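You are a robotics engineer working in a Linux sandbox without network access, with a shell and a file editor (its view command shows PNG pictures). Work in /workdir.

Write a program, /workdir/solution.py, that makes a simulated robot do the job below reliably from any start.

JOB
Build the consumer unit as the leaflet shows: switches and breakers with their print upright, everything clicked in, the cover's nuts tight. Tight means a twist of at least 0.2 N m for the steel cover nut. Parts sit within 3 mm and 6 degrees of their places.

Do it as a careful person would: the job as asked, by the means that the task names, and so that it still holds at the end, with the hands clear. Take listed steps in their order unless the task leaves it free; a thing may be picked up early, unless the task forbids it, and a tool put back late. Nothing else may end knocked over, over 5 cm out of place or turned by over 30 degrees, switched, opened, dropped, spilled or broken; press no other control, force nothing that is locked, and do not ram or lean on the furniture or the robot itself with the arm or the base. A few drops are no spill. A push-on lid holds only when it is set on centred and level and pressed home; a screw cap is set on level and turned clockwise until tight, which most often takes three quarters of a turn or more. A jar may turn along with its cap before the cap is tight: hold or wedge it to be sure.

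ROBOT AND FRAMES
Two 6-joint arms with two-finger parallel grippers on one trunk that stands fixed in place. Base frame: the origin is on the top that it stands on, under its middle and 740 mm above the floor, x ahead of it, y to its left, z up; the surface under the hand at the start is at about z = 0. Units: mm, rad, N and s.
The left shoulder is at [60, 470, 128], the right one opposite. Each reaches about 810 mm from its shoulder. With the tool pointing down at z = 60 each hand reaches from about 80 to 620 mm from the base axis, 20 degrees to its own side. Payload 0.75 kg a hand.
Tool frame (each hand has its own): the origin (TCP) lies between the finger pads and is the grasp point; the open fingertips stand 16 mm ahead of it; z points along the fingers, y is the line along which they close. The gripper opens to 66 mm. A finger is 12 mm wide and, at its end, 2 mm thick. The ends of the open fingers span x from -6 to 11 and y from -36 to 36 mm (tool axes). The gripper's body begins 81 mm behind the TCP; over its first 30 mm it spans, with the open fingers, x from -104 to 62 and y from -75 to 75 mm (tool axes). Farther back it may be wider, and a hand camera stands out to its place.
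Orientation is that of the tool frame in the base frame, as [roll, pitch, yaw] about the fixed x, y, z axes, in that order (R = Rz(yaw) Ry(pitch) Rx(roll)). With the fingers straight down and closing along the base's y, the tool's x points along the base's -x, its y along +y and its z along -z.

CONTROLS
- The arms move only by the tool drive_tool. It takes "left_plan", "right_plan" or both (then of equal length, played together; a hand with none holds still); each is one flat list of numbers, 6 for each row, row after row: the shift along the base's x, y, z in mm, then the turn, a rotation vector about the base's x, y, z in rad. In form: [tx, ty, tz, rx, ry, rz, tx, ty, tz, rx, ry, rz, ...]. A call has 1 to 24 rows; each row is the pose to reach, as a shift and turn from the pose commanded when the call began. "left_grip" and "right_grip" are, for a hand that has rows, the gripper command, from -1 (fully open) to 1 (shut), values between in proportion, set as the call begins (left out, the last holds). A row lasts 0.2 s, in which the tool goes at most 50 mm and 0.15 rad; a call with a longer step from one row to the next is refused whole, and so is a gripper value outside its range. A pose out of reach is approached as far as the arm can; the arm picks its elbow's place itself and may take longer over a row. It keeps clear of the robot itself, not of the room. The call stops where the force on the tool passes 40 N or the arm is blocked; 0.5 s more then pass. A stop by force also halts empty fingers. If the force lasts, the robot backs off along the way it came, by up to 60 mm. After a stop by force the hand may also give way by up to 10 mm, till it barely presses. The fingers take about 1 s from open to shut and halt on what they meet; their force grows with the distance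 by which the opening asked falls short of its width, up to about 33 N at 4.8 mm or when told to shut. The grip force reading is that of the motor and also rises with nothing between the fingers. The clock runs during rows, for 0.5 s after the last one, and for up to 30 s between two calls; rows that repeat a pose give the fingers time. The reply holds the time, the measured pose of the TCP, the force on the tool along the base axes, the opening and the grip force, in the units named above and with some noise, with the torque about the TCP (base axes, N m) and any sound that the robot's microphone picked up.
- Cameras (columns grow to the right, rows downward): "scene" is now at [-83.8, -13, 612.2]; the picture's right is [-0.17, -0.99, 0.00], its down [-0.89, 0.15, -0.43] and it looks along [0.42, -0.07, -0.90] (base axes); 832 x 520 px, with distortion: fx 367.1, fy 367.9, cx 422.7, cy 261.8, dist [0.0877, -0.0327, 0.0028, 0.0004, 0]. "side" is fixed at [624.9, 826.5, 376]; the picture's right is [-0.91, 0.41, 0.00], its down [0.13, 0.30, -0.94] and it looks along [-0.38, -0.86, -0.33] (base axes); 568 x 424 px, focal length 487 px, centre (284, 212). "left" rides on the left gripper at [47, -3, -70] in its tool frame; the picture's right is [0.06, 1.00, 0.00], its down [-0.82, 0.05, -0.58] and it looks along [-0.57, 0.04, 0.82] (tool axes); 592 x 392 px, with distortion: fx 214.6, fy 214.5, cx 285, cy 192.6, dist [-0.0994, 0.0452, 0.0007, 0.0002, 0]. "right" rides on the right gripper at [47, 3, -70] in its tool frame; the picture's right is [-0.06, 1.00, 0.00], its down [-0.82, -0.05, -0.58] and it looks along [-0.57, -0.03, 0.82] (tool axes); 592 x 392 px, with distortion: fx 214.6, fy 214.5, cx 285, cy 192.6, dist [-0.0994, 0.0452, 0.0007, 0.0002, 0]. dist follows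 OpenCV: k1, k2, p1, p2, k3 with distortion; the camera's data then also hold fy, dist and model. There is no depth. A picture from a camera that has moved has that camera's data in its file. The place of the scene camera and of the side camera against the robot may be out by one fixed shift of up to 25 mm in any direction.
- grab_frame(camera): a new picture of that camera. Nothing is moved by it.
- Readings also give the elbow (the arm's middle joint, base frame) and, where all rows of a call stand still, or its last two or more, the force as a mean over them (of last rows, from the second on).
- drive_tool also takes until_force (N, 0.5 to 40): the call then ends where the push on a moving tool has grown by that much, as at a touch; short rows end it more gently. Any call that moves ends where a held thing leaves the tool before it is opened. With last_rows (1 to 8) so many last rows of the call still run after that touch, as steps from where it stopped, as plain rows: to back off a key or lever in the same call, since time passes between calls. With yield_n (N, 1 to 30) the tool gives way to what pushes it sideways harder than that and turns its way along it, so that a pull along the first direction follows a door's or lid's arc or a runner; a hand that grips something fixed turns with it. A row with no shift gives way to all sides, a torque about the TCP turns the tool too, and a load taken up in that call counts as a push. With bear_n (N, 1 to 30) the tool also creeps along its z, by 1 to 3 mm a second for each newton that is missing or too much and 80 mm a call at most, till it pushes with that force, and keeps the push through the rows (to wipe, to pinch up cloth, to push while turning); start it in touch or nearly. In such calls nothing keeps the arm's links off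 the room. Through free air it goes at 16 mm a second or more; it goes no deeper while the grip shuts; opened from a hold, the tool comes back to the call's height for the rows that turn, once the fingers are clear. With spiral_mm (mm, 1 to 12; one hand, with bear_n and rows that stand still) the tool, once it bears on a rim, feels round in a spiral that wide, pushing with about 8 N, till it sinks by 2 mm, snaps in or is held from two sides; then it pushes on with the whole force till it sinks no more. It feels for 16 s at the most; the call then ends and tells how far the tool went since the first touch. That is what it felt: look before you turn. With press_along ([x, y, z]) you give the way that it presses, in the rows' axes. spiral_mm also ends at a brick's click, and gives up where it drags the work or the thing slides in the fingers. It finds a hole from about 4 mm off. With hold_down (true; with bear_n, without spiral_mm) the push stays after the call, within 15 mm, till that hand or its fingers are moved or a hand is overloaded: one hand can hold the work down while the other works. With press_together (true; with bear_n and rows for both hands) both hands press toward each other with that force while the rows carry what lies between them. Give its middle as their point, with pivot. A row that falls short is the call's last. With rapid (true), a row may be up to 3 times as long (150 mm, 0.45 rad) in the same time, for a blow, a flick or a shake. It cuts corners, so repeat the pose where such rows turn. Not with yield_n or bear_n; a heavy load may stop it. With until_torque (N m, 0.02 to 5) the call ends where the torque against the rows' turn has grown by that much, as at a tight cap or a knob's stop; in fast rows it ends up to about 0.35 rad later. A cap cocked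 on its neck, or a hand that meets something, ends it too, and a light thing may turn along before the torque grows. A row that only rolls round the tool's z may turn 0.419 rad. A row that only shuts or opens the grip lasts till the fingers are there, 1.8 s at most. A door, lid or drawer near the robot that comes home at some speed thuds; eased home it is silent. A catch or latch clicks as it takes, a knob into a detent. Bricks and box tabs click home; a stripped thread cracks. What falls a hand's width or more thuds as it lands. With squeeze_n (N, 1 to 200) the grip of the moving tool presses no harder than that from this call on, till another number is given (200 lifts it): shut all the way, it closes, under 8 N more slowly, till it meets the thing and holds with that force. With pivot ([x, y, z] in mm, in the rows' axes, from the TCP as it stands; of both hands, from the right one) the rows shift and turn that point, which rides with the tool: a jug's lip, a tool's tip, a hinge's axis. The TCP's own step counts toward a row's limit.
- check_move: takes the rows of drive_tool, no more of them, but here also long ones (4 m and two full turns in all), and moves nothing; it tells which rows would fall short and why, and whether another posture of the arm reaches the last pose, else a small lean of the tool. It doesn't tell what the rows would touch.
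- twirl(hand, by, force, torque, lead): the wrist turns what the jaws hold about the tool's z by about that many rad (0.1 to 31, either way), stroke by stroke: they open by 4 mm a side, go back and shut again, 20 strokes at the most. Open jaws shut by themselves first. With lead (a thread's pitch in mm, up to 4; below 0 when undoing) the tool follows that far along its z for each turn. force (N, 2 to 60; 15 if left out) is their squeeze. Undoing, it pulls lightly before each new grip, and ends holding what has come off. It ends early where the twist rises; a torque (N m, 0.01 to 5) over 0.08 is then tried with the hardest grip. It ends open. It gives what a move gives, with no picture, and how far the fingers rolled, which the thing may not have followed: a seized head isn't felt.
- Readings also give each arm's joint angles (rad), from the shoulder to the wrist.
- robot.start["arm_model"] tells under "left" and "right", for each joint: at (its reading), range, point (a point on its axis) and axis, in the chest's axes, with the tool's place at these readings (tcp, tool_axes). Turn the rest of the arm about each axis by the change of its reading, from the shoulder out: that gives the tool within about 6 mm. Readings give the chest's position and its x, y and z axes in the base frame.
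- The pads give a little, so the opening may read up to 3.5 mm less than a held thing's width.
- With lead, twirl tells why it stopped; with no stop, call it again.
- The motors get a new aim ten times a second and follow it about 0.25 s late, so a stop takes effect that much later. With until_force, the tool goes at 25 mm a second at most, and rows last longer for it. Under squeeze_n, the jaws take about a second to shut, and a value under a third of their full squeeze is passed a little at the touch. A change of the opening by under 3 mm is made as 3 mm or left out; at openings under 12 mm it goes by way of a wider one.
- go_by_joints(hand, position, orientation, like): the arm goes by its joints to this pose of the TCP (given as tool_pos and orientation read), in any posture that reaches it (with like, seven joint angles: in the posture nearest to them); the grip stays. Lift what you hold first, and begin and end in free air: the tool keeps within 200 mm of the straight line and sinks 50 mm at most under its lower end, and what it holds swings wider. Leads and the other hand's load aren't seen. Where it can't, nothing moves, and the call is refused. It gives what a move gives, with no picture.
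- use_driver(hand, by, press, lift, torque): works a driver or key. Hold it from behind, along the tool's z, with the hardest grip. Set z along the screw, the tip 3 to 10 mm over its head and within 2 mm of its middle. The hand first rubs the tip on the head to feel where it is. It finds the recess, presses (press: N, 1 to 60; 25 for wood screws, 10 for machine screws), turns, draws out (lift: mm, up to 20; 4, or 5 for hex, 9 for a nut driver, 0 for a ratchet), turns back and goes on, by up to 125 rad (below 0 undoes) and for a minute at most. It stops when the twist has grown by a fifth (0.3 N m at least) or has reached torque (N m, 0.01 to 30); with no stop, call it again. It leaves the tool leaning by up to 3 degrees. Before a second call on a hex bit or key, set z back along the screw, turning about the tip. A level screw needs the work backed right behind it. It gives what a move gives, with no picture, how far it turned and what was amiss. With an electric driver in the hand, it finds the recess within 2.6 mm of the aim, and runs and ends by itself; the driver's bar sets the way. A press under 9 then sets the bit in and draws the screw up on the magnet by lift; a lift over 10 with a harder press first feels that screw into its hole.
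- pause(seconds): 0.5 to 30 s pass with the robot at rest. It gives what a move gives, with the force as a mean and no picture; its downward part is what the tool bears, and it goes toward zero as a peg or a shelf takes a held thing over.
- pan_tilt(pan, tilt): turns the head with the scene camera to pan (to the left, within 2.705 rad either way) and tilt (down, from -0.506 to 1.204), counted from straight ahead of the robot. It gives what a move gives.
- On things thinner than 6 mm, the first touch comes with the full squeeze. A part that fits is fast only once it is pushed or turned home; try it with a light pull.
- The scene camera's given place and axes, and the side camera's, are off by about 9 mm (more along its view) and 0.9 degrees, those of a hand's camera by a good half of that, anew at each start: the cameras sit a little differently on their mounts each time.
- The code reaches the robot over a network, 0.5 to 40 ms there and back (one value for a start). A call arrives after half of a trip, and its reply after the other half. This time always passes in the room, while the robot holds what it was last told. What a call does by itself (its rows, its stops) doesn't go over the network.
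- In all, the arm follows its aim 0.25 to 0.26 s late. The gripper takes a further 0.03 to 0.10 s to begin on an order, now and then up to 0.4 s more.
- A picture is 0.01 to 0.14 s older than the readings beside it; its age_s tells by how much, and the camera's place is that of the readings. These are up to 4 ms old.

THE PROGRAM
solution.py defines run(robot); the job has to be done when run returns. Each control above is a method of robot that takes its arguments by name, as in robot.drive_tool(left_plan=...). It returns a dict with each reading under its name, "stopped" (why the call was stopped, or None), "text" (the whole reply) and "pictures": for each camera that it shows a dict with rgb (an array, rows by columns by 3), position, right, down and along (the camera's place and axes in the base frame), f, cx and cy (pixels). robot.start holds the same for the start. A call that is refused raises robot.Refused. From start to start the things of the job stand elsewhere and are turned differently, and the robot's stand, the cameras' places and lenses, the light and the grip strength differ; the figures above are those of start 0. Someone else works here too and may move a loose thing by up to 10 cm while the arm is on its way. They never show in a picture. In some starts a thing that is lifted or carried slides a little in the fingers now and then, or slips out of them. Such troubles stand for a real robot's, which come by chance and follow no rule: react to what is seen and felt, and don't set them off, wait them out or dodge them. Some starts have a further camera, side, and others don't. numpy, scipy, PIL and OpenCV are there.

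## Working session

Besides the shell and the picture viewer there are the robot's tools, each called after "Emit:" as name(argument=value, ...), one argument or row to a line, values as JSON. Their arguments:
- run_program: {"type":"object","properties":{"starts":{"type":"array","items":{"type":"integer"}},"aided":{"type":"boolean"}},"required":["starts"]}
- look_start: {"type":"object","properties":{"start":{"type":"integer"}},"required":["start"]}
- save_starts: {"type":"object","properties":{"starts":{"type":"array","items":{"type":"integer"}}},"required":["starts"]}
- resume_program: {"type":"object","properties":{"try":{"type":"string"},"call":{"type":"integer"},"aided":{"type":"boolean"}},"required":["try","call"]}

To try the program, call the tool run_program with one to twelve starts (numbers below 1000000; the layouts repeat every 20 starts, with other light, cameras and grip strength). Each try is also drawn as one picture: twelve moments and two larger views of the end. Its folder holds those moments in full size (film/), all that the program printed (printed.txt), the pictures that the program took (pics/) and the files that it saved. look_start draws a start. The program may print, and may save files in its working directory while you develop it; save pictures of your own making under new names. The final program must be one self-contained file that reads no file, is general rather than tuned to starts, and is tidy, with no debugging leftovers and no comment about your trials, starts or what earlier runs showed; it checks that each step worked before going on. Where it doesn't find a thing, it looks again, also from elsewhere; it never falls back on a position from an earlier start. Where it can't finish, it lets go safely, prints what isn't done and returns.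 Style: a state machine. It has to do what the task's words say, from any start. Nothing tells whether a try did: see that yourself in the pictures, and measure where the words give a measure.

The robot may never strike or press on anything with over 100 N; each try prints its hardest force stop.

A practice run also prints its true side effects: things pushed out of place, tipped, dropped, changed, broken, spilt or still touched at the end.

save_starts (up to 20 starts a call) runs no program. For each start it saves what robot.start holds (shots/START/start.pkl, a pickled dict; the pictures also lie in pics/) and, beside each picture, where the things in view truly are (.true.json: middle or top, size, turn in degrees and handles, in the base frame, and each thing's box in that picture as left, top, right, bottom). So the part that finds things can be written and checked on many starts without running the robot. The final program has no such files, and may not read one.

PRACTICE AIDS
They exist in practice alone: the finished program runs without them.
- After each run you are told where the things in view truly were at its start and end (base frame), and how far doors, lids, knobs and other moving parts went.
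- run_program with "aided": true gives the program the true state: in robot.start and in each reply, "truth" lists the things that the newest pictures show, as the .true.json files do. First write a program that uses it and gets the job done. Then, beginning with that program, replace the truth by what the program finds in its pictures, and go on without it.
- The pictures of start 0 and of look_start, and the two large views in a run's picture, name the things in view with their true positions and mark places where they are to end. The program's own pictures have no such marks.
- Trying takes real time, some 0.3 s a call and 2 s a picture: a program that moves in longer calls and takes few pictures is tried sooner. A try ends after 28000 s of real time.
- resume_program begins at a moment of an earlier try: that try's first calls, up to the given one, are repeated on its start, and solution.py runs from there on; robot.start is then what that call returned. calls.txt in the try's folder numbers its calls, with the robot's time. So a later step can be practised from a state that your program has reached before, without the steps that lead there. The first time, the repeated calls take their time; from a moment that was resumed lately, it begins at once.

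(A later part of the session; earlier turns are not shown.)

```bash
cd /workdir; cat src/d_vision.py src/e_belief.py
```

```text
# ---------------------------------------------------------------- fitting models to pictures

def camera_pose(shot):
    axes = np.column_stack([shot['right'], shot['down'], shot['along']])
    return pose(Rotation.from_matrix(axes).as_matrix(), shot['position'])


class Picture:
    """A picture freed of its lens distortion and colour cast."""

    lens_maps = {}

    def __init__(self, shot, gains=(1, 1, 1)):
        self.height, self.width = shot['rgb'].shape[:2]
        self.f, self.centre = float(shot['f']), np.float32([shot['cx'], shot['cy']])
        lens = (self.f, shot.get('fy', self.f), *self.centre, *shot.get('dist', [0] * 5))
        if lens not in self.lens_maps:
            f, fy, cx, cy = lens[:4]
            u, v = cv2.initUndistortRectifyMap(
                np.array([[f, 0, cx], [0, fy, cy], [0, 0, 1]]), np.array(lens[4:], float), None,
                np.array([[f, 0, cx], [0, f, cy], [0, 0, 1]]), (self.width, self.height), cv2.CV_32FC1)
            valid = (u > 2) & (v > 2) & (u < self.width - 3) & (v < self.height - 3)
            self.lens_maps[lens] = u, v, np.pad(valid[3:-3, 3:-3], 3)
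        u, v, self.valid = self.lens_maps[lens]
        flat = cv2.remap(shot['rgb'].astype(np.float32), u, v, cv2.INTER_CUBIC, borderMode=cv2.BORDER_REPLICATE)
        self.rgb = np.maximum(cv2.GaussianBlur(flat, (0, 0), 0.6), 0) * np.float32(gains)
        self.maps = {}

    def covered(self, solids, margin):
        """The pixels that convex solids, given by their corners in the camera's frame, cover."""
        mask = np.zeros(self.valid.shape, np.uint8)
        for corners in solids:
            ahead, behind = corners[corners[:, 2] >= 5], corners[corners[:, 2] < 5]
            if len(ahead):
                cuts = ahead[:, None] + (behind - ahead[:, None]) * (5 - ahead[:, None, 2:]) / (behind - ahead[:, None])[..., 2:]
                pixels = np.round(self.project(np.vstack([ahead, *cuts])) * 4).astype(np.int32)
                cv2.fillConvexPoly(mask, cv2.convexHull(pixels), 1, cv2.LINE_8, 2)
        return cv2.dilate(mask, np.ones((2 * margin + 1,) * 2, np.uint8)).astype(bool)

    def blank_out(self, mask):
        self.valid = self.valid & ~mask

    def index(self, u, v):
        """Where pixels lie in the flattened picture; those outside it fall on its border."""
        return np.clip(v + 0.5, 0, self.height - 1).astype(np.int32) * self.width \
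            + np.clip(u + 0.5, 0, self.width - 1).astype(np.int32)

    def usable(self, pixels):
        return self.valid.take(self.index(pixels[..., 0], pixels[..., 1]))

    def suits(self, materials):
        """How well each pixel suits each material: a row a material, filled for those named."""
        if 'tint' not in self.maps:
            self.maps['tint'] = tints(self.rgb.reshape(-1, 3))
            self.maps['suits'] = np.zeros((len(LOOKS) + 1, self.width * self.height), np.float16)
        for material in set(np.unique(materials)) - {NOTHING} - set(self.maps):
            self.maps['suits'][material], self.maps[material] = likeness(self.maps['tint'], material), True
        return self.maps['suits']

    def evidence(self, material):
        """How much each pixel speaks for a material."""
        if ('evidence', material) not in self.maps:
            self.maps['evidence', material] = evidence(tints(self.rgb.reshape(-1, 3)), material).astype(np.float16)
        return self.maps['evidence', material]

    def edges(self, scale):
        """Edge strength by doubled direction, smeared over about that many pixels."""
        if 'tensor' not in self.maps:
            du, dv = (cv2.Sobel(self.rgb, -1, *d, scale=1 / 8) for d in ((1, 0), (0, 1)))
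            uu, vv, uv = (du * du).sum(2), (dv * dv).sum(2), (du * dv).sum(2)
            self.maps['tensor'] = np.dstack([uu - vv, 2 * uv]) / (uu + vv + 9 ** 2)[..., None]
        if ('edges', scale) not in self.maps:
            smeared = cv2.GaussianBlur(self.maps['tensor'] * self.valid[..., None], (0, 0), scale * 0.7)
            smeared *= 1 + 0.4 * scale
            self.maps['edges', scale] = (smeared / np.maximum(1, norm(smeared, axis=2))[..., None]).reshape(-1, 2).T.copy()
        return self.maps['edges', scale]

    def pixel(self, x, y, z):
        scale = self.f / np.maximum(z, 1e-3)
        return x * scale + self.centre[0], y * scale + self.centre[1]

    def project(self, points):
        return np.stack(self.pixel(*np.moveaxis(points, -1, 0)), -1)

    def rays(self, pixels):
        flat = (np.asarray(pixels, float) - self.centre) / self.f
        return unit(np.concatenate([flat, np.ones_like(flat[..., :1])], -1))

    def shows(self, points):
        return (points[..., 2] > 15) & self.usable(self.project(points))

    def colours(self, pixels):
        pixels = np.asarray(pixels, np.float32)
        if not len(pixels):
            return np.zeros((*pixels.shape[:-1], 3))
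        grid = pixels.reshape(len(pixels), -1, 2)
        found = cv2.remap(self.rgb, grid, None, cv2.INTER_LINEAR, borderMode=cv2.BORDER_REPLICATE)
        return found.reshape(*pixels.shape[:-1], 3)


def tints(rgb):
    logs = np.log(rgb + 15)
    return logs[..., 0] - logs[..., 1], logs[..., 2] - logs[..., 1], np.maximum(
        np.maximum(rgb[..., 0], rgb[..., 1]), rgb[..., 2])


def likeness(tint, material):
    """How well colours suit a material, from 0 to 1."""
    red, blue, bright = tint
    want_red, want_blue, stray, dimmest, brightest, _ = np.moveaxis(LOOKS[material], -1, 0)
    off = ((red - want_red) ** 2 + (blue - want_blue) ** 2) / (2.2 * stray) ** 2
    off = off + (np.maximum(np.maximum(dimmest - bright, bright - brightest), 0) / 20) ** 2
    return 1 / (1 + off ** 2)


def evidence(tint, material):
    """How much colours speak for a material and against the bare ground; below zero if they don't."""
    own, bare = likeness(tint, material), np.maximum(likeness(tint, MATERIAL['mat']), likeness(tint, MATERIAL['wood']))
    return LOOKS[material, 5] * own * (1 - bare) - (1 - own) * (0.7 + bare)


class Outline:
    """The points of a shape's edges that a camera should see, and what lies on either side."""

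    def __init__(self, picture, shape, T, others, spacing=3.0, most=450):
        eye = -T[:3, :3].T @ T[:3, 3]
        sight = eye - shape.edge
        left, right = (shape.left * sight).sum(1) > 0, (shape.right * sight).sum(1) > 0
        which = np.flatnonzero((left != right) | (left & shape.sharp))
        points = apply(T, shape.edge[which])
        step = picture.project(points + shape.run[which] @ T[:3, :3].T) - picture.project(points)
        share = norm(step, axis=1) * picture.shows(points) / spacing
        chance = np.zeros(len(sight))
        chance[which] = np.minimum(1, share * min(1, 2.5 * most / (np.minimum(share, 1).sum() + 1)))
        keep = shape.edge_lot[which] < chance[which]
        which, points = which[keep], points[keep]
        normal = unit(step[keep])[:, ::-1] * (1, -1)
        placed = [(shape, T), *others]
        keep = cast(placed, unit(points))[0] > norm(points, axis=1) - 0.4
        which, points, normal = which[keep], points[keep], normal[keep]
        pixels = picture.project(points)
        depth, paint, facing = cast(placed, picture.rays(np.vstack([pixels - 0.7 * normal, pixels + 0.7 * normal])))
        depth, paint, facing = np.minimum(depth, 1e4).reshape(2, -1), paint.reshape(2, -1), facing.reshape(2, -1, 3)
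        distance = norm(points, axis=1)
        broken = (depth.max(0) > distance + 2 + 5 * distance / picture.f) | ((facing[0] * facing[1]).sum(1) < 0.85)
        keep = ((paint[0] != paint[1]) | broken | shape.drawn[which]) \
            & (depth.min(0) > distance - 2 - 5 * distance / picture.f)
        self.which, self.points = which[keep], shape.edge[which[keep]]
        self.pixels, self.normal, self.paint = pixels[keep], normal[keep], paint[:, keep]
        self.length = norm(np.cross(shape.run[self.which], unit(sight[self.which])), axis=1) / chance[self.which]
        self.drawn = shape.drawn[self.which]
        self.weight = np.where((self.paint[0] != self.paint[1]) | self.drawn, 1.0, 0.35)

    def __len__(self):
        return len(self.points)

    def profile(self, picture, reach):
        """How much it looks like the expected edge at each whole step across it, and the gradient."""
        steps = np.arange(-reach - 3, reach + 4)
        across = self.pixels[:, None] + steps[:, None] * self.normal[:, None]
        aside = self.normal[:, None, ::-1] * (1, -1)
        colours = (picture.colours(across - aside) + picture.colours(across) + picture.colours(across + aside)) / 3
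        gradient = norm(colours[:, 4:-2] - colours[:, 2:-4], axis=2) / 2
        darker = ((colours[:, 5:-1] + colours[:, 1:-5]) / 2 - colours[:, 3:-3]).mean(2)
        gradient[self.drawn] = np.maximum(darker[self.drawn], 0)
        tint = tints(colours)
        suits = []
        for side, part in ((0, np.s_[:, 1:-5]), (1, np.s_[:, 5:-1])):
            own, other, seen = self.paint[side][:, None], self.paint[1 - side][:, None], [t[part] for t in tint]
            suits.append(0.2 + 0.8 * np.where(own == NOTHING, 1 - 0.6 * likeness(seen, other), likeness(seen, own)))
        return gradient ** 2 / (gradient ** 2 + 7 ** 2) * suits[0] * suits[1] * picture.usable(across[:, 3:-3]), gradient

    def candidates(self, picture, reach, count=3):
        """The likeliest places of each edge point across the edge, and their scores."""
        score, gradient = self.profile(picture, reach + 1)
        before, here, after = gradient[:, :-2], gradient[:, 1:-1], gradient[:, 2:]
        score = np.where((here >= before) & (here > after), score[:, 1:-1], 0)
        offset = np.arange(-reach, reach + 1) + np.clip(
            (after - before) / (2 * np.maximum(2 * here - before - after, 1e-3)), -0.5, 0.5)
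        best = np.argsort(-score, axis=1)[:, :count]
        return np.take_along_axis(offset, best, 1), np.take_along_axis(score, best, 1)

    def slopes(self, picture, T):
        """The points' offsets across their edges at the pose T, and how these change as T is nudged."""
        arm = self.points @ T[:3, :3].T
        points = arm + T[:3, 3]
        flat = points[:, :2] / points[:, 2:]
        by_shift = np.column_stack([self.normal, -(self.normal * flat).sum(1)]) * (picture.f / points[:, 2:])
        offset = ((flat * picture.f + picture.centre - self.pixels) * self.normal).sum(1)
        return offset, np.hstack([by_shift, np.cross(arm, by_shift)])


def search(picture, shape, guess, covariance, others, seed):
    """The pose, among those that the covariance allows, whose outline lies best on the picture's edges."""
    outline = Outline(picture, shape, guess, others, 4.0, 70)
    if len(outline) < 8:
        return guess
    slopes = outline.slopes(picture, guess)[1]
    doubt = math.sqrt(np.median(((slopes @ covariance) * slopes).sum(1)))
    if doubt < 1.2:
        return guess
    draw, root = np.random.default_rng(seed), np.linalg.cholesky(covariance)
    arm, (nu, nv) = outline.points @ guess[:3, :3].T, np.float32(outline.normal.T)
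    by_step = np.concatenate([np.eye(3)[:, None] + 0 * arm, np.cross(np.eye(3)[:, None], arm)]).transpose(2, 0, 1)
    points, by_step = np.float32(arm + guess[:3, 3]).T[:, None], np.float32(root.T @ by_step)
    suits, paint = picture.suits(outline.paint), outline.paint
    layer = np.int32(np.where(paint == NOTHING, paint[::-1], paint) * suits.shape[1])
    floor, gain = np.float32(np.where(paint == NOTHING, 1, 0.3)), np.float32(np.where(paint == NOTHING, -0.42, 0.7))
    worth = outline.weight * ~outline.drawn
    worth *= rarity(slopes, worth, np.linalg.inv(covariance))
    best, jitter = np.zeros((1, 6)), 1.2
    for scale in [s for s in (12, 8, 5, 3, 2) if s < doubt * 0.7] + [1.5, 1.5]:
        tries = np.vstack([best, np.repeat(best, 600 // len(best), 0) + draw.normal(size=(600, 6)) * jitter])
        u, v = picture.pixel(*(points + np.float32(tries) @ by_step))
        at, (along, aslant) = picture.index(u, v), picture.edges(scale)
        score = np.maximum(along.take(at) * (nu * nu - nv * nv) + aslant.take(at) * (2 * nu * nv), 0)
        for side, way in enumerate(SIDES):
            aside = way * (1 + 0.6 * scale)
            score *= floor[side] + gain[side] * suits.take(layer[side] + picture.index(u + aside * nu, v + aside * nv))
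        score = np.where(picture.valid.take(at), score, 0.1) @ worth / worth.sum()
        best = tries[np.argsort(0.002 * (tries ** 2).sum(1) - score)[:30]]
        jitter = min(jitter * 0.55, 0.8 * scale / doubt)
    return nudged(guess, root @ best[0])


class Fit:
    """A shape's pose in a camera's frame, refined from a guess with the given covariance."""

    def __init__(self, picture, shape, guess, covariance, others=(), seed=0):
        self.shape, self.pose = shape, search(picture, shape, guess, covariance, others, seed)
        self.prior, self.searched = np.linalg.inv(covariance), self.pose is not guess
        for reach in (9, 3):
            outline = self.outline = Outline(picture, shape, self.pose, others, most=450 if reach < 5 else 250)
            if len(outline) < 8:
                self.information, self.pull, self.hits = np.zeros((6, 6)), np.zeros(6), np.zeros(len(outline))
                self.match = self.support = 0.0
                return
            self.places, self.scores = outline.candidates(picture, reach)
            self.slopes, self.back = outline.slopes(picture, self.pose)[1], difference(guess, self.pose)
            self.trust = outline.weight * min(1.0, 60 / outline.weight.sum()) / 0.5 ** 2
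            self.worth = outline.weight * rarity(self.slopes, self.trust, self.prior)
            step = self.settle(np.zeros(6), (3, 2, 1.4, 1) if reach > 4 else (1.6, 1.2, 0.9, 0.8))
            while reach > 4:
                best = max([step] + [self.settle(leap, (1.4, 1)) for leap in self.leaps(step)], key=self.merit)
                if self.merit(best) < self.merit(step) + 0.004:
                    break
                step = best
            self.information, pull = self.equations(step, 0.8)
            self.pose, self.pull = nudged(self.pose, step), pull - self.information @ step
            self.hits = self.hitting(step)
            self.support, self.match = float(self.hits @ outline.weight), self.hits @ self.worth / self.worth.sum()

    def hitting(self, steps):
        miss = self.places - (steps @ self.slopes.T)[..., None]
        return np.minimum(1, (self.scores / (1 + miss ** 2 / 4) ** 2).max(-1) / 0.35)

    def merit(self, steps):
        off = steps - self.back
        return self.hitting(steps) @ self.worth / self.worth.sum() - 0.002 * ((off @ self.prior) * off).sum(-1)

    def equations(self, step, width):
        belief = self.scores * np.exp(-0.5 * ((self.places - (self.slopes @ step)[:, None]) / width) ** 2)
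        weight = belief / (belief.sum(1, keepdims=True) + 0.08) * self.trust[:, None]
        return self.slopes.T @ (self.slopes * weight.sum(1)[:, None]), self.slopes.T @ (weight * self.places).sum(1)

    def settle(self, step, widths):
        for width in widths:
            information, pull = self.equations(step, width)
            step = np.linalg.solve(information + self.prior, pull + self.prior @ self.back)
        return step

    def leaps(self, step):
        """The best few steps that put a stray point on an edge and disturb the others least."""
        miss = self.places - (self.slopes @ step)[:, None]
        point, place = np.nonzero((self.scores > 0.15) & (self.hitting(step) < 0.5)[:, None])
        ways = self.slopes[point] @ np.linalg.inv(self.equations(step, 1)[0] + self.prior)
        give = (ways * self.slopes[point]).sum(1)
        leaps = (step + ways * (miss[point, place] / give)[:, None])[np.argsort(miss[point, place] ** 2 / give)[:80]]
        return leaps[np.argsort(-self.merit(leaps))[:3]]


def rarity(slopes, weight, prior):
    """How much each edge point tells that the others don't, about 1 on average."""
    leverage = ((slopes @ np.linalg.inv(slopes.T @ (slopes * weight[:, None]) + prior)) * slopes).sum(1)
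    return np.clip((leverage / leverage.mean()) ** 0.7, 0.4, 3)


class Surface:
    """Points of a shape's faces that a camera should see, each with the area that it stands for."""

    def __init__(self, picture, shape, T, others, lowest=-np.inf):
        facing = (shape.face_normal * unit(-T[:3, :3].T @ T[:3, 3] - shape.face)).sum(1)
        every = np.flatnonzero((facing > 0.1) & (shape.face[:, 2] > lowest))
        which = every[:250]
        paint, points = shape.face_paint[which], apply(T, shape.face[which])
        area = facing[which] * shape.face_area * np.bincount(shape.face_paint[every])[paint] / np.bincount(paint)[paint]
        own = cast([(shape, T)], unit(points))[0] > norm(points, axis=1) - 0.4
        keep = own & picture.shows(points) & (cast(others, unit(points))[0] > norm(points, axis=1) - 0.4)
        self.paint, self.area = paint[keep], area[keep]
        self.share = self.area.sum() / (area[own].sum() + 1e-9)
        self.colours = picture.colours(picture.project(points))[keep]
        self.match = likeness(tints(self.colours), self.paint) @ self.area / (self.area.sum() + 1e-9)
        self.evidence = evidence(tints(self.colours), self.paint) @ self.area


def find_fingers(picture, opening, guess):
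    """The tool's pose in its own camera's frame, from where the fingers show."""
    first = Fit(picture, fingers(opening), guess, spread((5, 5, 9), 0.5))
    return Fit(picture, fingers(opening), pose(guess[:3, :3], first.pose[:3, 3]), spread(1, 0.5))


# ---------------------------------------------------------------- what is believed about the poses

class Belief:
    """A Kalman filter over the errors of everything that is only estimated."""

    def __init__(self):
        self.covariance, self.owners = np.zeros((0, 0)), []

    def enrol(self, owner, size):
        owner.belief, owner.slots = self, slice(len(self.covariance), len(self.covariance) + size)
        self.covariance = np.pad(self.covariance, (0, size))
        self.owners.append(owner)

    def fade(self, owner, kept, added):
        """Keeps a share of an owner's error and adds a new one with the given covariance."""
        self.covariance[owner.slots] *= kept
        self.covariance[:, owner.slots] *= kept
        self.covariance[owner.slots, owner.slots] += added

    def update(self, slopes, information, pull):
        across = self.covariance @ slopes.T
        gain = across @ np.linalg.inv(np.eye(len(slopes)) + information @ slopes @ across)
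        self.covariance -= gain @ information @ across.T
        self.covariance = (self.covariance + self.covariance.T) / 2
        step = gain @ pull
        for owner in self.owners:
            owner.correct(step[owner.slots])


def lever(arm, R=np.eye(3)):
    """Carries a shift and turn, given in the axes R, over to a point at the end of an arm."""
    return np.block([[R, -skew(arm) @ R], [np.zeros((3, 3)), R]])


class Frame:
    """Something with an estimated pose against its parent, or against the robot's base."""

    def __init__(self, belief, local, doubt, parent=None):
        belief.enrol(self, 6)
        self.put(local, doubt, parent)

    def put(self, local, doubt, parent=None):
        self.local, self.parent = local, parent
        self.belief.fade(self, 0, doubt)

    def loosen(self, doubt):
        self.belief.fade(self, 1, doubt)

    def correct(self, step):
        self.local = nudged(self.local, step)

    @property
    def pose(self):
        return self.parent.pose @ self.local if self.parent else self.local

    def slopes(self, point):
        """How a point that rides on this frame shifts and turns with each of the belief's errors."""
        slopes = self.parent.slopes(point) if self.parent else np.zeros((6, len(self.belief.covariance)))
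        slopes[:, self.slots] += lever(point - self.pose[:3, 3], self.parent.pose[:3, :3] if self.parent else np.eye(3))
        return slopes


class Linkage:
    """An arm whose joints truly stand off their readings, by a fixed amount and with their load."""

    def __init__(self, belief, side):
        belief.enrol(self, 12)
        belief.fade(self, 0, np.diag(np.array([12, 8, 12, 45, 30, 40, 0, 1, 2, 15, 15, 0]) / 1000) ** 2)
        self.side, self.errors = side, np.zeros(12)
        self.read(LOWEST)

    def read(self, q):
        self.q, self.loads = q, Posture(self.side, q).loads()
        self.correct(0)

    def correct(self, step):
        self.errors += step
        self.posture = Posture(self.side, self.q + self.offsets(self.loads))
        self.pose = self.posture.tool

    def offsets(self, loads):
        return self.errors[:6] + self.errors[6:] * loads

    def slopes(self, point):
        slopes, jacobian = np.zeros((6, len(self.belief.covariance))), self.posture.jacobian(point)
        slopes[:, self.slots] = np.hstack([jacobian, jacobian * self.loads])
        return slopes


class Thing(Frame):
    """A part: loose, held by a hand's tool, or seated in the base."""

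    def __init__(self, belief, kind, local, doubt):
        super().__init__(belief, local, doubt)
        self.kind, self.inspected = kind, False

    @property
    def middle(self):
        return apply(self.pose, self.kind.shape.middle)
```

```bash
cd /workdir; cat src/f_view.py src/g_room.py
```

```text
# ---------------------------------------------------------------- looking

TABLE = np.array([(85, -540), (670, 540)])


def on_table(points):
    return ((points[..., :2] > TABLE[0]) & (points[..., :2] < TABLE[1])).all(-1)


class Camera(Frame):
    def __init__(self, belief, name, local, doubt, parent=None):
        super().__init__(belief, local, doubt, parent)
        self.name, self.gains = name, np.ones(3)

    def balance(self, colours):
        """Sets the gains so that the bright, nearly grey ones among these colours come out grey."""
        for width in (0.22, 0.1):
            red, blue, bright = tints(colours)
            grey = colours[(np.hypot(red, blue) < width) & (bright > 110) & (bright < 235)]
            if len(grey) > 20:
                change = np.median(grey[:, 1:2] / grey, axis=0)
                self.gains, colours = self.gains * change, colours * change


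class Scene:
    """The things that are known, and the ground under them."""

    def __init__(self):
        self.belief, self.things, self.bench = Belief(), [], None

    @property
    def base(self):
        return next((thing for thing in self.things if thing.kind is BASE), None)

    def ground(self, points):
        points = np.asarray(points, float)[..., :2]
        if not self.bench:
            return np.zeros(points.shape[:-1])
        local = (points - self.bench.pose[:2, 3]) @ self.bench.pose[:2, :2]
        return MAT_TOP * ((local > BENCH.shape.low[:2]) & (local < BENCH.shape.high[:2])).all(-1)

    def laid(self, kind, R, middle, shift, turn):
        """Where a part comes to rest over a point, and the doubt about that, which is more on the mat's edge."""
        T = kind.resting(R, middle, 0)
        if kind in (BENCH, BASE):
            return shifted(T, UP * MAT_TOP * (kind is BASE)), spread((shift, shift, 0.3), (0.1, 0.1, turn))
        hull = apply(T, kind.shape.hull)
        feet = hull[hull[:, 2] < MAT_TOP - 1]
        under = self.ground(feet + 4 * unit(feet - feet.mean(0)))
        if np.ptp(under) == 0:
            return shifted(T, UP * under[0]), spread((shift, shift, 0.4), (0.4, 0.4, turn))
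        tilt = min(12, 450 / np.ptp(feet[:, :2], axis=0).min())
        return shifted(T, UP * (under.mean() + self.ground(middle)) / 2), spread((shift, shift, 4), (tilt, tilt, turn))

    def loose(self):
        return [thing for thing in self.things if not thing.parent and thing.kind not in (BENCH, BASE)]

    def missing(self, kind):
        """How many parts of a kind the leaflet has that are not known."""
        wanted = 1 if kind in (BENCH, BASE) else sum(step[0] is kind for step in STEPS)
        return wanted - sum(thing.kind is kind for thing in self.things)


class Sighting:
    """A kind of part, fitted to a picture from a guess at its pose, and how well it suits the picture."""

    def __init__(self, view, kind, guess, doubt, others, or_twin=False, tries=1):
        eye, picture, fits = view.camera.pose, view.picture, []
        into = lever(np.zeros(3), eye[:3, :3].T)
        for seed in range(tries):
            fits.append(Fit(picture, kind.shape, inverse(eye) @ guess, into @ doubt @ into.T + spread(0.2, 0.1), others, seed))
            if fits[-1].match > 0.88 or not fits[-1].searched:
                break
        fit = max(fits, key=lambda fit: fit.match)
        if or_twin and kind in TWINS:
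            kind = max(TWINS[kind], key=lambda twin: Surface(picture, twin.shape, fit.pose, others, 66.1).evidence)
        self.kind, self.fit, self.pose = kind, fit, eye @ fit.pose
        self.surface = Surface(picture, kind.shape, fit.pose, others)
        self.good = fit.match > 0.65 and self.surface.match > 0.6 and fit.support > 10
        self.merit = self.surface.evidence + 8 * (fit.hits - 0.6) @ (fit.outline.length * fit.outline.weight)


class Guesses:
    """A kind's stances over spots on the ground, scored by how much of the free picture they explain."""

    def __init__(self, view, kind, spots, pitch, free, rare):
        shape, picture = kind.shape, view.picture
        self.picture, self.kind, self.into = picture, kind, inverse(view.camera.pose)
        turned = (self.into[:3, :3] @ kind.stances).transpose(1, 0, 2)
        paint, edges = shape.face_paint[:80], np.flatnonzero(shape.sharp & ~shape.drawn)
        self.area = np.float32(shape.face_area * np.bincount(shape.face_paint)[paint] / np.bincount(paint)[paint])
        materials, layer = np.unique(paint, return_inverse=True)
        self.worth = np.array([picture.evidence(material) for material in materials])
        self.layer = np.int32(layer * len(free))
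        self.face, self.normal = (np.float32(turned @ v[:80].T) for v in (shape.face - shape.middle, shape.face_normal))
        edges = edges[np.argsort(shape.edge_lot[edges])[:110]]
        self.edge, self.run, self.left, self.right = (np.float32(turned @ v[edges].T) for v in (
            shape.edge - shape.middle, unit(shape.run), shape.left, shape.right))

        spots = np.column_stack([spots, view.scene.ground(spots)])
        around = spots + np.vstack([np.eye(3)[:2], -np.eye(3)[:2], [0, 0, 0]])[:, None] * shape.radius / 3
        around = apply(self.into, around + UP * kind.heights.mean())
        at = picture.index(*picture.pixel(*around.T))
        likely = ((self.worth[np.bincount(layer).argmax(), at] > 0.3) & free[at]).sum(1) >= 3
        distance = np.median(norm(around[:, likely], axis=2)) if likely.any() else 1000
        self.edges = picture.edges(int(np.clip(0.8 * pitch * picture.f / distance, 2, 12)))
        stances = np.flatnonzero(rare | ~kind.rare)
        self.stance = np.tile(stances, likely.sum())
        self.middle = np.repeat(spots[likely], len(stances), 0) + kind.heights[self.stance, None] * UP
        self.score = np.zeros(len(self.stance))
        for count, least in ((16, 0.1), (48, 0.3)):
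            self.keep(self.by_colour(np.arange(len(self.score)), free, count)[1] > least)
        self.rescore(np.arange(len(self.score)), free)

    def keep(self, which):
        self.stance, self.middle, self.score = self.stance[which], self.middle[which], self.score[which]

    def batches(self, rows):
        """The guesses, some at a time: their stances, their middles and the directions from these to the camera."""
        for i in range(0, len(rows), 500):
            middle = np.float32(apply(self.into, self.middle[rows[i:i + 500]]))
            yield slice(i, i + 500), self.stance[rows[i:i + 500]], middle.T[..., None], -unit(middle).T[..., None]

    def by_colour(self, rows, free, count=80):
        """The evidence of the faces, and that for each square mm of them."""
        score, whole = np.zeros((2, len(rows)))
        for part, stance, middle, sight in self.batches(rows):
            area = np.maximum((self.normal[:, stance, :count] * sight).sum(0), 0) * self.area[:count]
            at = self.picture.index(*self.picture.pixel(*(middle + self.face[:, stance, :count])))
            score[part] = (area * free.take(at) * self.worth.take(self.layer[:count] + at)).sum(1)
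            whole[part] = area.sum(1)
        return score, score / (whole + 1)

    def by_edges(self, rows, free):
        """The share of the edges that show."""
        share = np.zeros(len(rows))
        for part, stance, middle, sight in self.batches(rows):
            left, right = ((normal[:, stance] * sight).sum(0) > 0 for normal in (self.left, self.right))
            points, run = middle + self.edge[:, stance], self.run[:, stance]
            u, v = run[:2] - points[:2] * (run[2] / np.maximum(points[2], 1))
            at, length = self.picture.index(*self.picture.pixel(*points)), np.sqrt(u * u + v * v + 1e-6)
            weight = ((left != right) + np.float32(0.3) * (left & right)) * length
            hits = (self.edges[0].take(at) * (v * v - u * u) - self.edges[1].take(at) * 2 * u * v) / length ** 2
            share[part] = (np.where(free.take(at), np.maximum(hits, 0), 0.25) * weight).sum(1) / (weight.sum(1) + 1e-6)
        return share

    def rescore(self, rows, free):
        colour, density = self.by_colour(rows, free)
        self.score[rows] = 0
        rows, colour = rows[density > 0.3], colour[density > 0.3]
        self.score[rows] = colour * np.maximum(self.by_edges(rows, free) - 0.15, 0) ** 1.5
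        self.keep(self.score > 0)

    def take(self, place, reach):
        """Takes the guesses near a place out, and yields the best of those that differ."""
        near = norm(self.middle[:, :2] - place[:2], axis=1) < reach
        rows, chosen = np.flatnonzero(near), []
        for row in rows[np.argsort(-self.score[rows])][:150]:
            R, middle = self.kind.stances[self.stance[row]], self.middle[row]
            if all(norm(middle - at) > 0.7 * reach or self.kind.turn_between(R, other) > 0.45 for other, at in chosen):
                chosen.append((R, middle))
                yield self.score[row] * 0.93 ** len(chosen), self.kind, R, middle
        self.keep(~near)


class View:
    """One picture, and what it tells about the scene. robot lists the shapes of the arms with their poses."""

    def __init__(self, scene, camera, shot, robot):
        self.scene, self.camera, self.shot = scene, camera, shot
        self.picture = Picture(shot, camera.gains)
        self.robot = [(shape, inverse(camera.pose) @ T) for shape, T in robot]

    def placed(self, without=None):
        into = inverse(self.camera.pose)
        return self.robot + [(thing.kind.shape, into @ thing.pose) for thing in self.scene.things
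                             if thing is not without and thing.kind is not BENCH]

    def slopes(self, frame, point):
        return (frame.slopes(point) if frame else 0) - self.camera.slopes(point)

    def doubt(self, frame, point):
        slopes = self.slopes(frame, point)
        return slopes @ self.scene.belief.covariance @ slopes.T

    def sight(self, thing, or_twin=False):
        return Sighting(self, thing.kind, thing.pose, self.doubt(thing, thing.pose[:3, 3]), self.placed(thing), or_twin, 3)

    def take(self, thing, fit):
        """Lets a fit of a thing correct the belief."""
        eye, distance = self.camera.pose, norm(fit.pose[:3, 3])
        floor = spread(0.1 + 0.0006 * distance, 0.1 + 5 / fit.shape.radius)
        floor[:3, :3] += np.outer(fit.pose[:3, 3], fit.pose[:3, 3]) * (0.002 + 0.1 / fit.shape.radius) ** 2
        softer = np.linalg.inv(np.eye(6) + fit.information @ floor)
        pull = fit.pull + fit.information @ difference(fit.pose, inverse(eye) @ thing.pose)
        slopes = lever(np.zeros(3), eye[:3, :3].T) @ self.slopes(thing, thing.pose[:3, 3])
        self.scene.belief.update(slopes, softer @ fit.information, softer @ pull)

    def track(self, thing, least=0.72):
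        """Corrects the belief by a thing where it is expected, and tells whether it showed there."""
        sighting = self.sight(thing)
        if seen := sighting.good and sighting.fit.match > least:
            self.take(thing, sighting.fit)
        return seen

    def on_ground(self, pixels):
        """Where the rays through pixels meet the table; far off for those that don't."""
        rays, eye = self.picture.rays(pixels) @ self.camera.pose[:3, :3].T, self.camera.pose[:3, 3]
        return eye[:2] + rays[..., :2] * eye[2] / np.maximum(-rays[..., 2:], 1e-3)

    def over_table(self):
        """Every third pixel of those that show the table or what lies on it."""
        pixels = np.mgrid[:self.picture.width:3, :self.picture.height:3].reshape(2, -1).T
        return pixels[on_table(self.on_ground(pixels)) & self.picture.usable(pixels)]

    def find_bench(self):
        picture, pixels = self.picture, self.over_table()
        blue = picture.suits([MATERIAL['mat']])[MATERIAL['mat']].reshape(picture.valid.shape) > 0.5
        pixels = pixels[cv2.erode(blue.astype(np.uint8), np.ones((5, 5))).take(picture.index(*pixels.T)) > 0]
        if len(pixels) < 200:
            return None
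        middle, size, angle = cv2.minAreaRect(np.float32(self.on_ground(pixels)))
        R = rot_z((radians(angle) + pi / 2 * (size[0] < size[1])) % pi - pi)
        guess = pose(R, np.array([*middle, MAT_TOP]) - R[:, 1] * BENCH.shape.middle[1])
        sighting = Sighting(self, BENCH, guess, spread((15, 15, 1), (0.1, 0.1, 2)) + self.doubt(None, guess[:3, 3]), [])
        return sighting if sighting.fit.match > 0.55 else None

    def free(self, without):
        """The pixels that neither the robot nor a known thing covers."""
        placed = self.placed(without) + [(BENCH.shape, inverse(self.camera.pose) @ self.scene.bench.pose)]
        solids = [apply(T, corners) for shape, T in placed for corners, material in shape.solids
                  if material not in ('mat', 'wood')]
        return (self.picture.valid & ~self.picture.covered(solids, 1)).ravel()

    def find(self, kinds, centre, radius, without=None, rare=False, patience=4):
        """Yields the best sighting at each place near a point where something unexplained looks like these kinds."""
        scene, size = self.scene, kinds[0].shape.radius
        pitch, reach = max(4.0, size / 11), 8 + 0.3 * size
        spots = np.mgrid[-radius:radius:pitch, -radius:radius:pitch].reshape(2, -1).T
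        spots = spots[(norm(spots, axis=1) <= radius) & on_table(spots + centre[:2])] + centre[:2]
        free = self.free(without)
        lists = [Guesses(self, kind, spots, pitch, free, rare) for kind in kinds]
        while patience and any(len(guesses.score) for guesses in lists):
            first = max(lists, key=lambda guesses: guesses.score.max(initial=0))
            place = first.middle[first.score.argmax()]
            tries = sorted((guess for guesses in lists for guess in guesses.take(place, reach)), key=lambda t: -t[0])
            sightings, others = [], self.placed(without)
            for score, kind, R, middle in tries[:8]:
                if score > 0.3 * tries[0][0]:
                    guess, doubt = scene.laid(kind, R, middle, pitch, 8)
                    doubt += self.doubt(scene.bench, guess[:3, 3])
                    sightings.append(Sighting(self, kind, guess, doubt, others, or_twin=True))
            best = max(sightings, key=lambda sighting: sighting.merit)
            if not best.good:
                patience -= 1
                continue
            yield best
            free = self.free(without)
            for guesses in lists:
                guesses.rescore(np.flatnonzero(norm(guesses.middle - place, axis=1) < 170), free)

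    def adopt(self, sighting, thing=None):
        """Makes a sighting a new loose thing, or the new state of a known one."""
        scene, kind = self.scene, sighting.kind
        up = sighting.pose[:3, :3] @ max(kind.stances[:, 2], key=lambda up: up @ sighting.pose[2, :3])
        local, doubt = scene.laid(kind, rot_between(up, UP) @ sighting.pose[:3, :3],
                                  apply(sighting.pose, kind.shape.middle), 50, 20)
        askew = max(0.0, math.acos(min(up[2], 1)) - radians(3))
        doubt += spread((0, 0, askew * kind.shape.radius), math.degrees(askew))
        if thing is None:
            thing = Thing(scene.belief, kind, local, doubt)
            scene.things.append(thing)
        thing.kind = kind
        thing.put(local, doubt)
        self.take(thing, sighting.fit)
        return thing

    def find_again(self, thing, radius):
        """Looks afresh at what lies near a thing's place, and tells whether it is there."""
        kinds = (GROMMET, NUT) if thing.kind.round else (thing.kind,)
        sightings = [self.sight(thing, True), *itertools.islice(self.find(kinds, thing.middle, radius, thing, True, 2), 1)]
        best = max(sightings, key=lambda sighting: (sighting.good, sighting.merit))
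        return best.good and bool(self.adopt(best, thing))

    def take_stock(self, centre, radius, rare):
        """Adopts the missing parts that show near a point."""
        for family in FAMILIES:
            if sum(map(self.scene.missing, family)) > 0:
                for sighting in self.find(family, centre, radius, rare=rare):
                    self.adopt(sighting)
                    if sum(map(self.scene.missing, family)) <= 0:
                        break


# ---------------------------------------------------------------- keeping clear

# The camera's post and the arms' pedestals; the leaflet with its stand, in the leaflet's own frame.
FIXTURES = blocks_of([box((-120, 50), (-50, 50), (0, 130), 'robot'), box((-130, 25), (-25, 25), (0, 700), 'robot'),
                      *(box((60 - r, 60 + r), (s * 470 - r, s * 470 + r), (0, top), 'robot')
                        for s in SIDES for r, top in ((105, 15), (75, 180)))])
LEAFLET = blocks_of([box((-210, 210), (0, 300), (-60, 0), 'white')])
LEAFLET_ON_BENCH = pose(rot_x(radians(60)), (0, 122, 3))
AMPLE = 30.0


def beads_at(side, q, beads):
    """The forearm's beads and the given ones of the tool, in the base frame, for each row of joint angles."""
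    posture = Posture(side, q)
    forearm = posture.elbow[:, None] + np.linspace(0, 1, 7)[:, None] * (posture.wrist - posture.elbow)[:, None]
    points = np.hstack([beads[:, :3] @ posture.tool[:, :3, :3].transpose(0, 2, 1) + posture.tool[:, None, :3, 3], forearm])
    return points, np.append(beads[:, 3], np.full(7, 45))


def carried(kind, held_at):
    """The beads of a part that a hand holds at a pose in its tool frame."""
    return np.pad(apply(held_at, kind.beads), ((0, 0), (0, 1)))


class Room:
    """The ground, and obstacles that each have a pose and blocks; round ones are turned about their z."""

    def __init__(self, ground, obstacles):
        self.ground, self.obstacles = ground, obstacles

    @classmethod
    def of(cls, scene, without):
        return cls(scene.ground, [(np.eye(4), FIXTURES, False), (scene.bench.pose @ LEAFLET_ON_BENCH, LEAFLET, False)]
                   + [(thing.pose, thing.kind.blocks, thing.kind.round) for thing in scene.things
                      if thing is not without and thing.kind is not BENCH])

    def with_arm(self, posture, opening):
        return Room(self.ground, self.obstacles + [
            (posture.tool, hand_blocks(opening), False),
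            (pose(posture.forearm, posture.elbow), blocks_of(FOREARM_SHAPE.solids), False)])

    def clearance(self, points, radii):
        """How far each row of beads is from everything, up to AMPLE."""
        flat, reach = points.reshape(-1, 3), np.tile(radii, len(points)) + AMPLE
        gaps = flat[:, 2] - self.ground(flat)
        for T, blocks, round_ in self.obstacles:
            low, high = blocks[:, 0].min(0), blocks[:, 1].max(0)
            top = T[2, 3] + np.maximum(T[2, :3] * low, T[2, :3] * high).sum()
            which = np.flatnonzero(flat[:, 2] - reach < top)
            local = (flat[which] - T[:3, 3]) @ T[:3, :3]
            near = np.maximum(low - local, local - high).max(1) < reach[which]
            which, local = which[near], local[near]
            if round_:
                local = np.column_stack([norm(local[:, :2], axis=1), np.zeros(len(local)), local[:, 2]])
            beyond = np.maximum(blocks[:, 0] - local[:, None], local[:, None] - blocks[:, 1])
            distance = norm(np.maximum(beyond, 0), axis=2) + np.minimum(beyond.max(2), 0)
            gaps[which] = np.minimum(gaps[which], distance.min(1))
        return np.minimum((gaps.reshape(len(points), -1) - radii).min(1), AMPLE)


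def levers(side, path):
    """About how far the hand goes for each rad of each joint."""
    return np.array([norm(Posture(side, path).tool[:, :3, 3] - SHOULDERS[side], axis=1).max(), 450, 450, 250, 250, 250])


def sampled(side, corners, pitch):
    """Joint angles along straight lines between corners, about that many mm of the hand's way apart."""
    path, scale = [corners[:1]], levers(side, corners)
    for a, b in itertools.pairwise(corners):
        path.append(np.linspace(a, b, 2 + int(norm((b - a) * scale) / pitch))[1:])
    return np.vstack(path)


def route(room, side, start, goal, beads):
    """The corners of a way by the joints that keeps clear: straight if it can, else raised and drawn in."""
    draw, raised = np.random.default_rng(2), np.array([0, -1, 0, 0, 0, 0])
    detours = [[]] + [vias for lift in (0.07, 0.15, 0.27, 0.42) for a, b in [(start + raised * lift, goal + raised * lift)]
                      for vias in ([a], [b], [a, b])]
    for _ in range(90):
        lift, fold = draw.uniform(0.05, 0.4, 2), draw.uniform(0, 0.8)
        middle = start + (goal - start) * draw.random(6) + raised * (lift.mean() + fold) + (0, 0, 1.3 * fold, 0, 0, 0)
        detours.append([start + raised * lift[0], np.clip(middle, LOWEST, HIGHEST), goal + raised * lift[1]])
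    best, shortfall = None, 12
    for vias in detours:
        corners = np.array([start, *vias, goal])
        path = sampled(side, corners, 14)
        gaps, steps = room.clearance(*beads_at(side, path, beads)), 2.5 * np.arange(len(path))
        needed = np.minimum(AMPLE - 6, np.minimum(gaps[0] + steps, gaps[-1] + steps[::-1]) - 3)
        if leeway(path).min() > min(0, leeway(start), leeway(goal)) - 0.03 and gaps.min() > min(6, gaps[0], gaps[-1]) - 1 \
                and (needed - gaps).max() < shortfall:
            best, shortfall = corners, (needed - gaps).max()
            if shortfall <= 0:
                break
    return best


class Exit:
    """The straight way of a hand from where it holds a part to where it is clear, with or without the part."""

    def __init__(self, room, side, kind, at, tool, opening, laden):
        line = np.repeat(tool[None], 18, 0)
        line[:, :3, 3] += np.arange(18)[:, None] * 8 * (UP if laden else -tool[:3, 2])
        path = joints_for(side, line)
        path = path[np.logical_and.accumulate((leeway(path) > 0) & (np.abs(path - path[0]).max(1) < 1.2))]
        self.path, self.tightest = None, -np.inf
        if len(path) > 1:
            hand = beads_at(side, path, hand_beads(round(opening)))
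            gaps = room.clearance(*hand)
            load = beads_at(side, path, carried(kind, inverse(tool) @ at)) if laden else hand
            rest = (room if laden else Room(room.ground, [(at, kind.blocks, kind.round)])).clearance(*load)
            end = (np.minimum(np.minimum(gaps, rest), 20) + 0.1 * np.minimum(load[0][..., 2].min(1), 90)).argmax()
            if min(gaps[end], rest[end]) > 9:
                self.path, self.tightest = path[:end + 1], gaps[:end + 1].min()


class Station:
    """A hand with a grip on a part at a pose: how it gets there and away, and what that costs."""

    def __init__(self, room, side, kind, at, grip, least, lifts=True):
        self.at, self.tool, self.cost = at, at @ grip.tool, np.inf
        for gap in (14, 8):
            self.opening = min(OPEN, grip.width + gap)
            self.empty = self.laden = Exit(room, side, kind, at, self.tool, self.opening, False)
            if self.empty.tightest > least + 0.4 * (gap - 8):
                break
        if lifts and self.empty.tightest > least:
            self.laden = Exit(room, side, kind, at, self.tool, grip.width, True)
        tightest = min(self.empty.tightest, self.laden.tightest)
        if tightest > least:
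            self.cost = 0.3 * (gap == 8) + 1.2 * max(0.0, 1 - (tightest - least) / 5)
```

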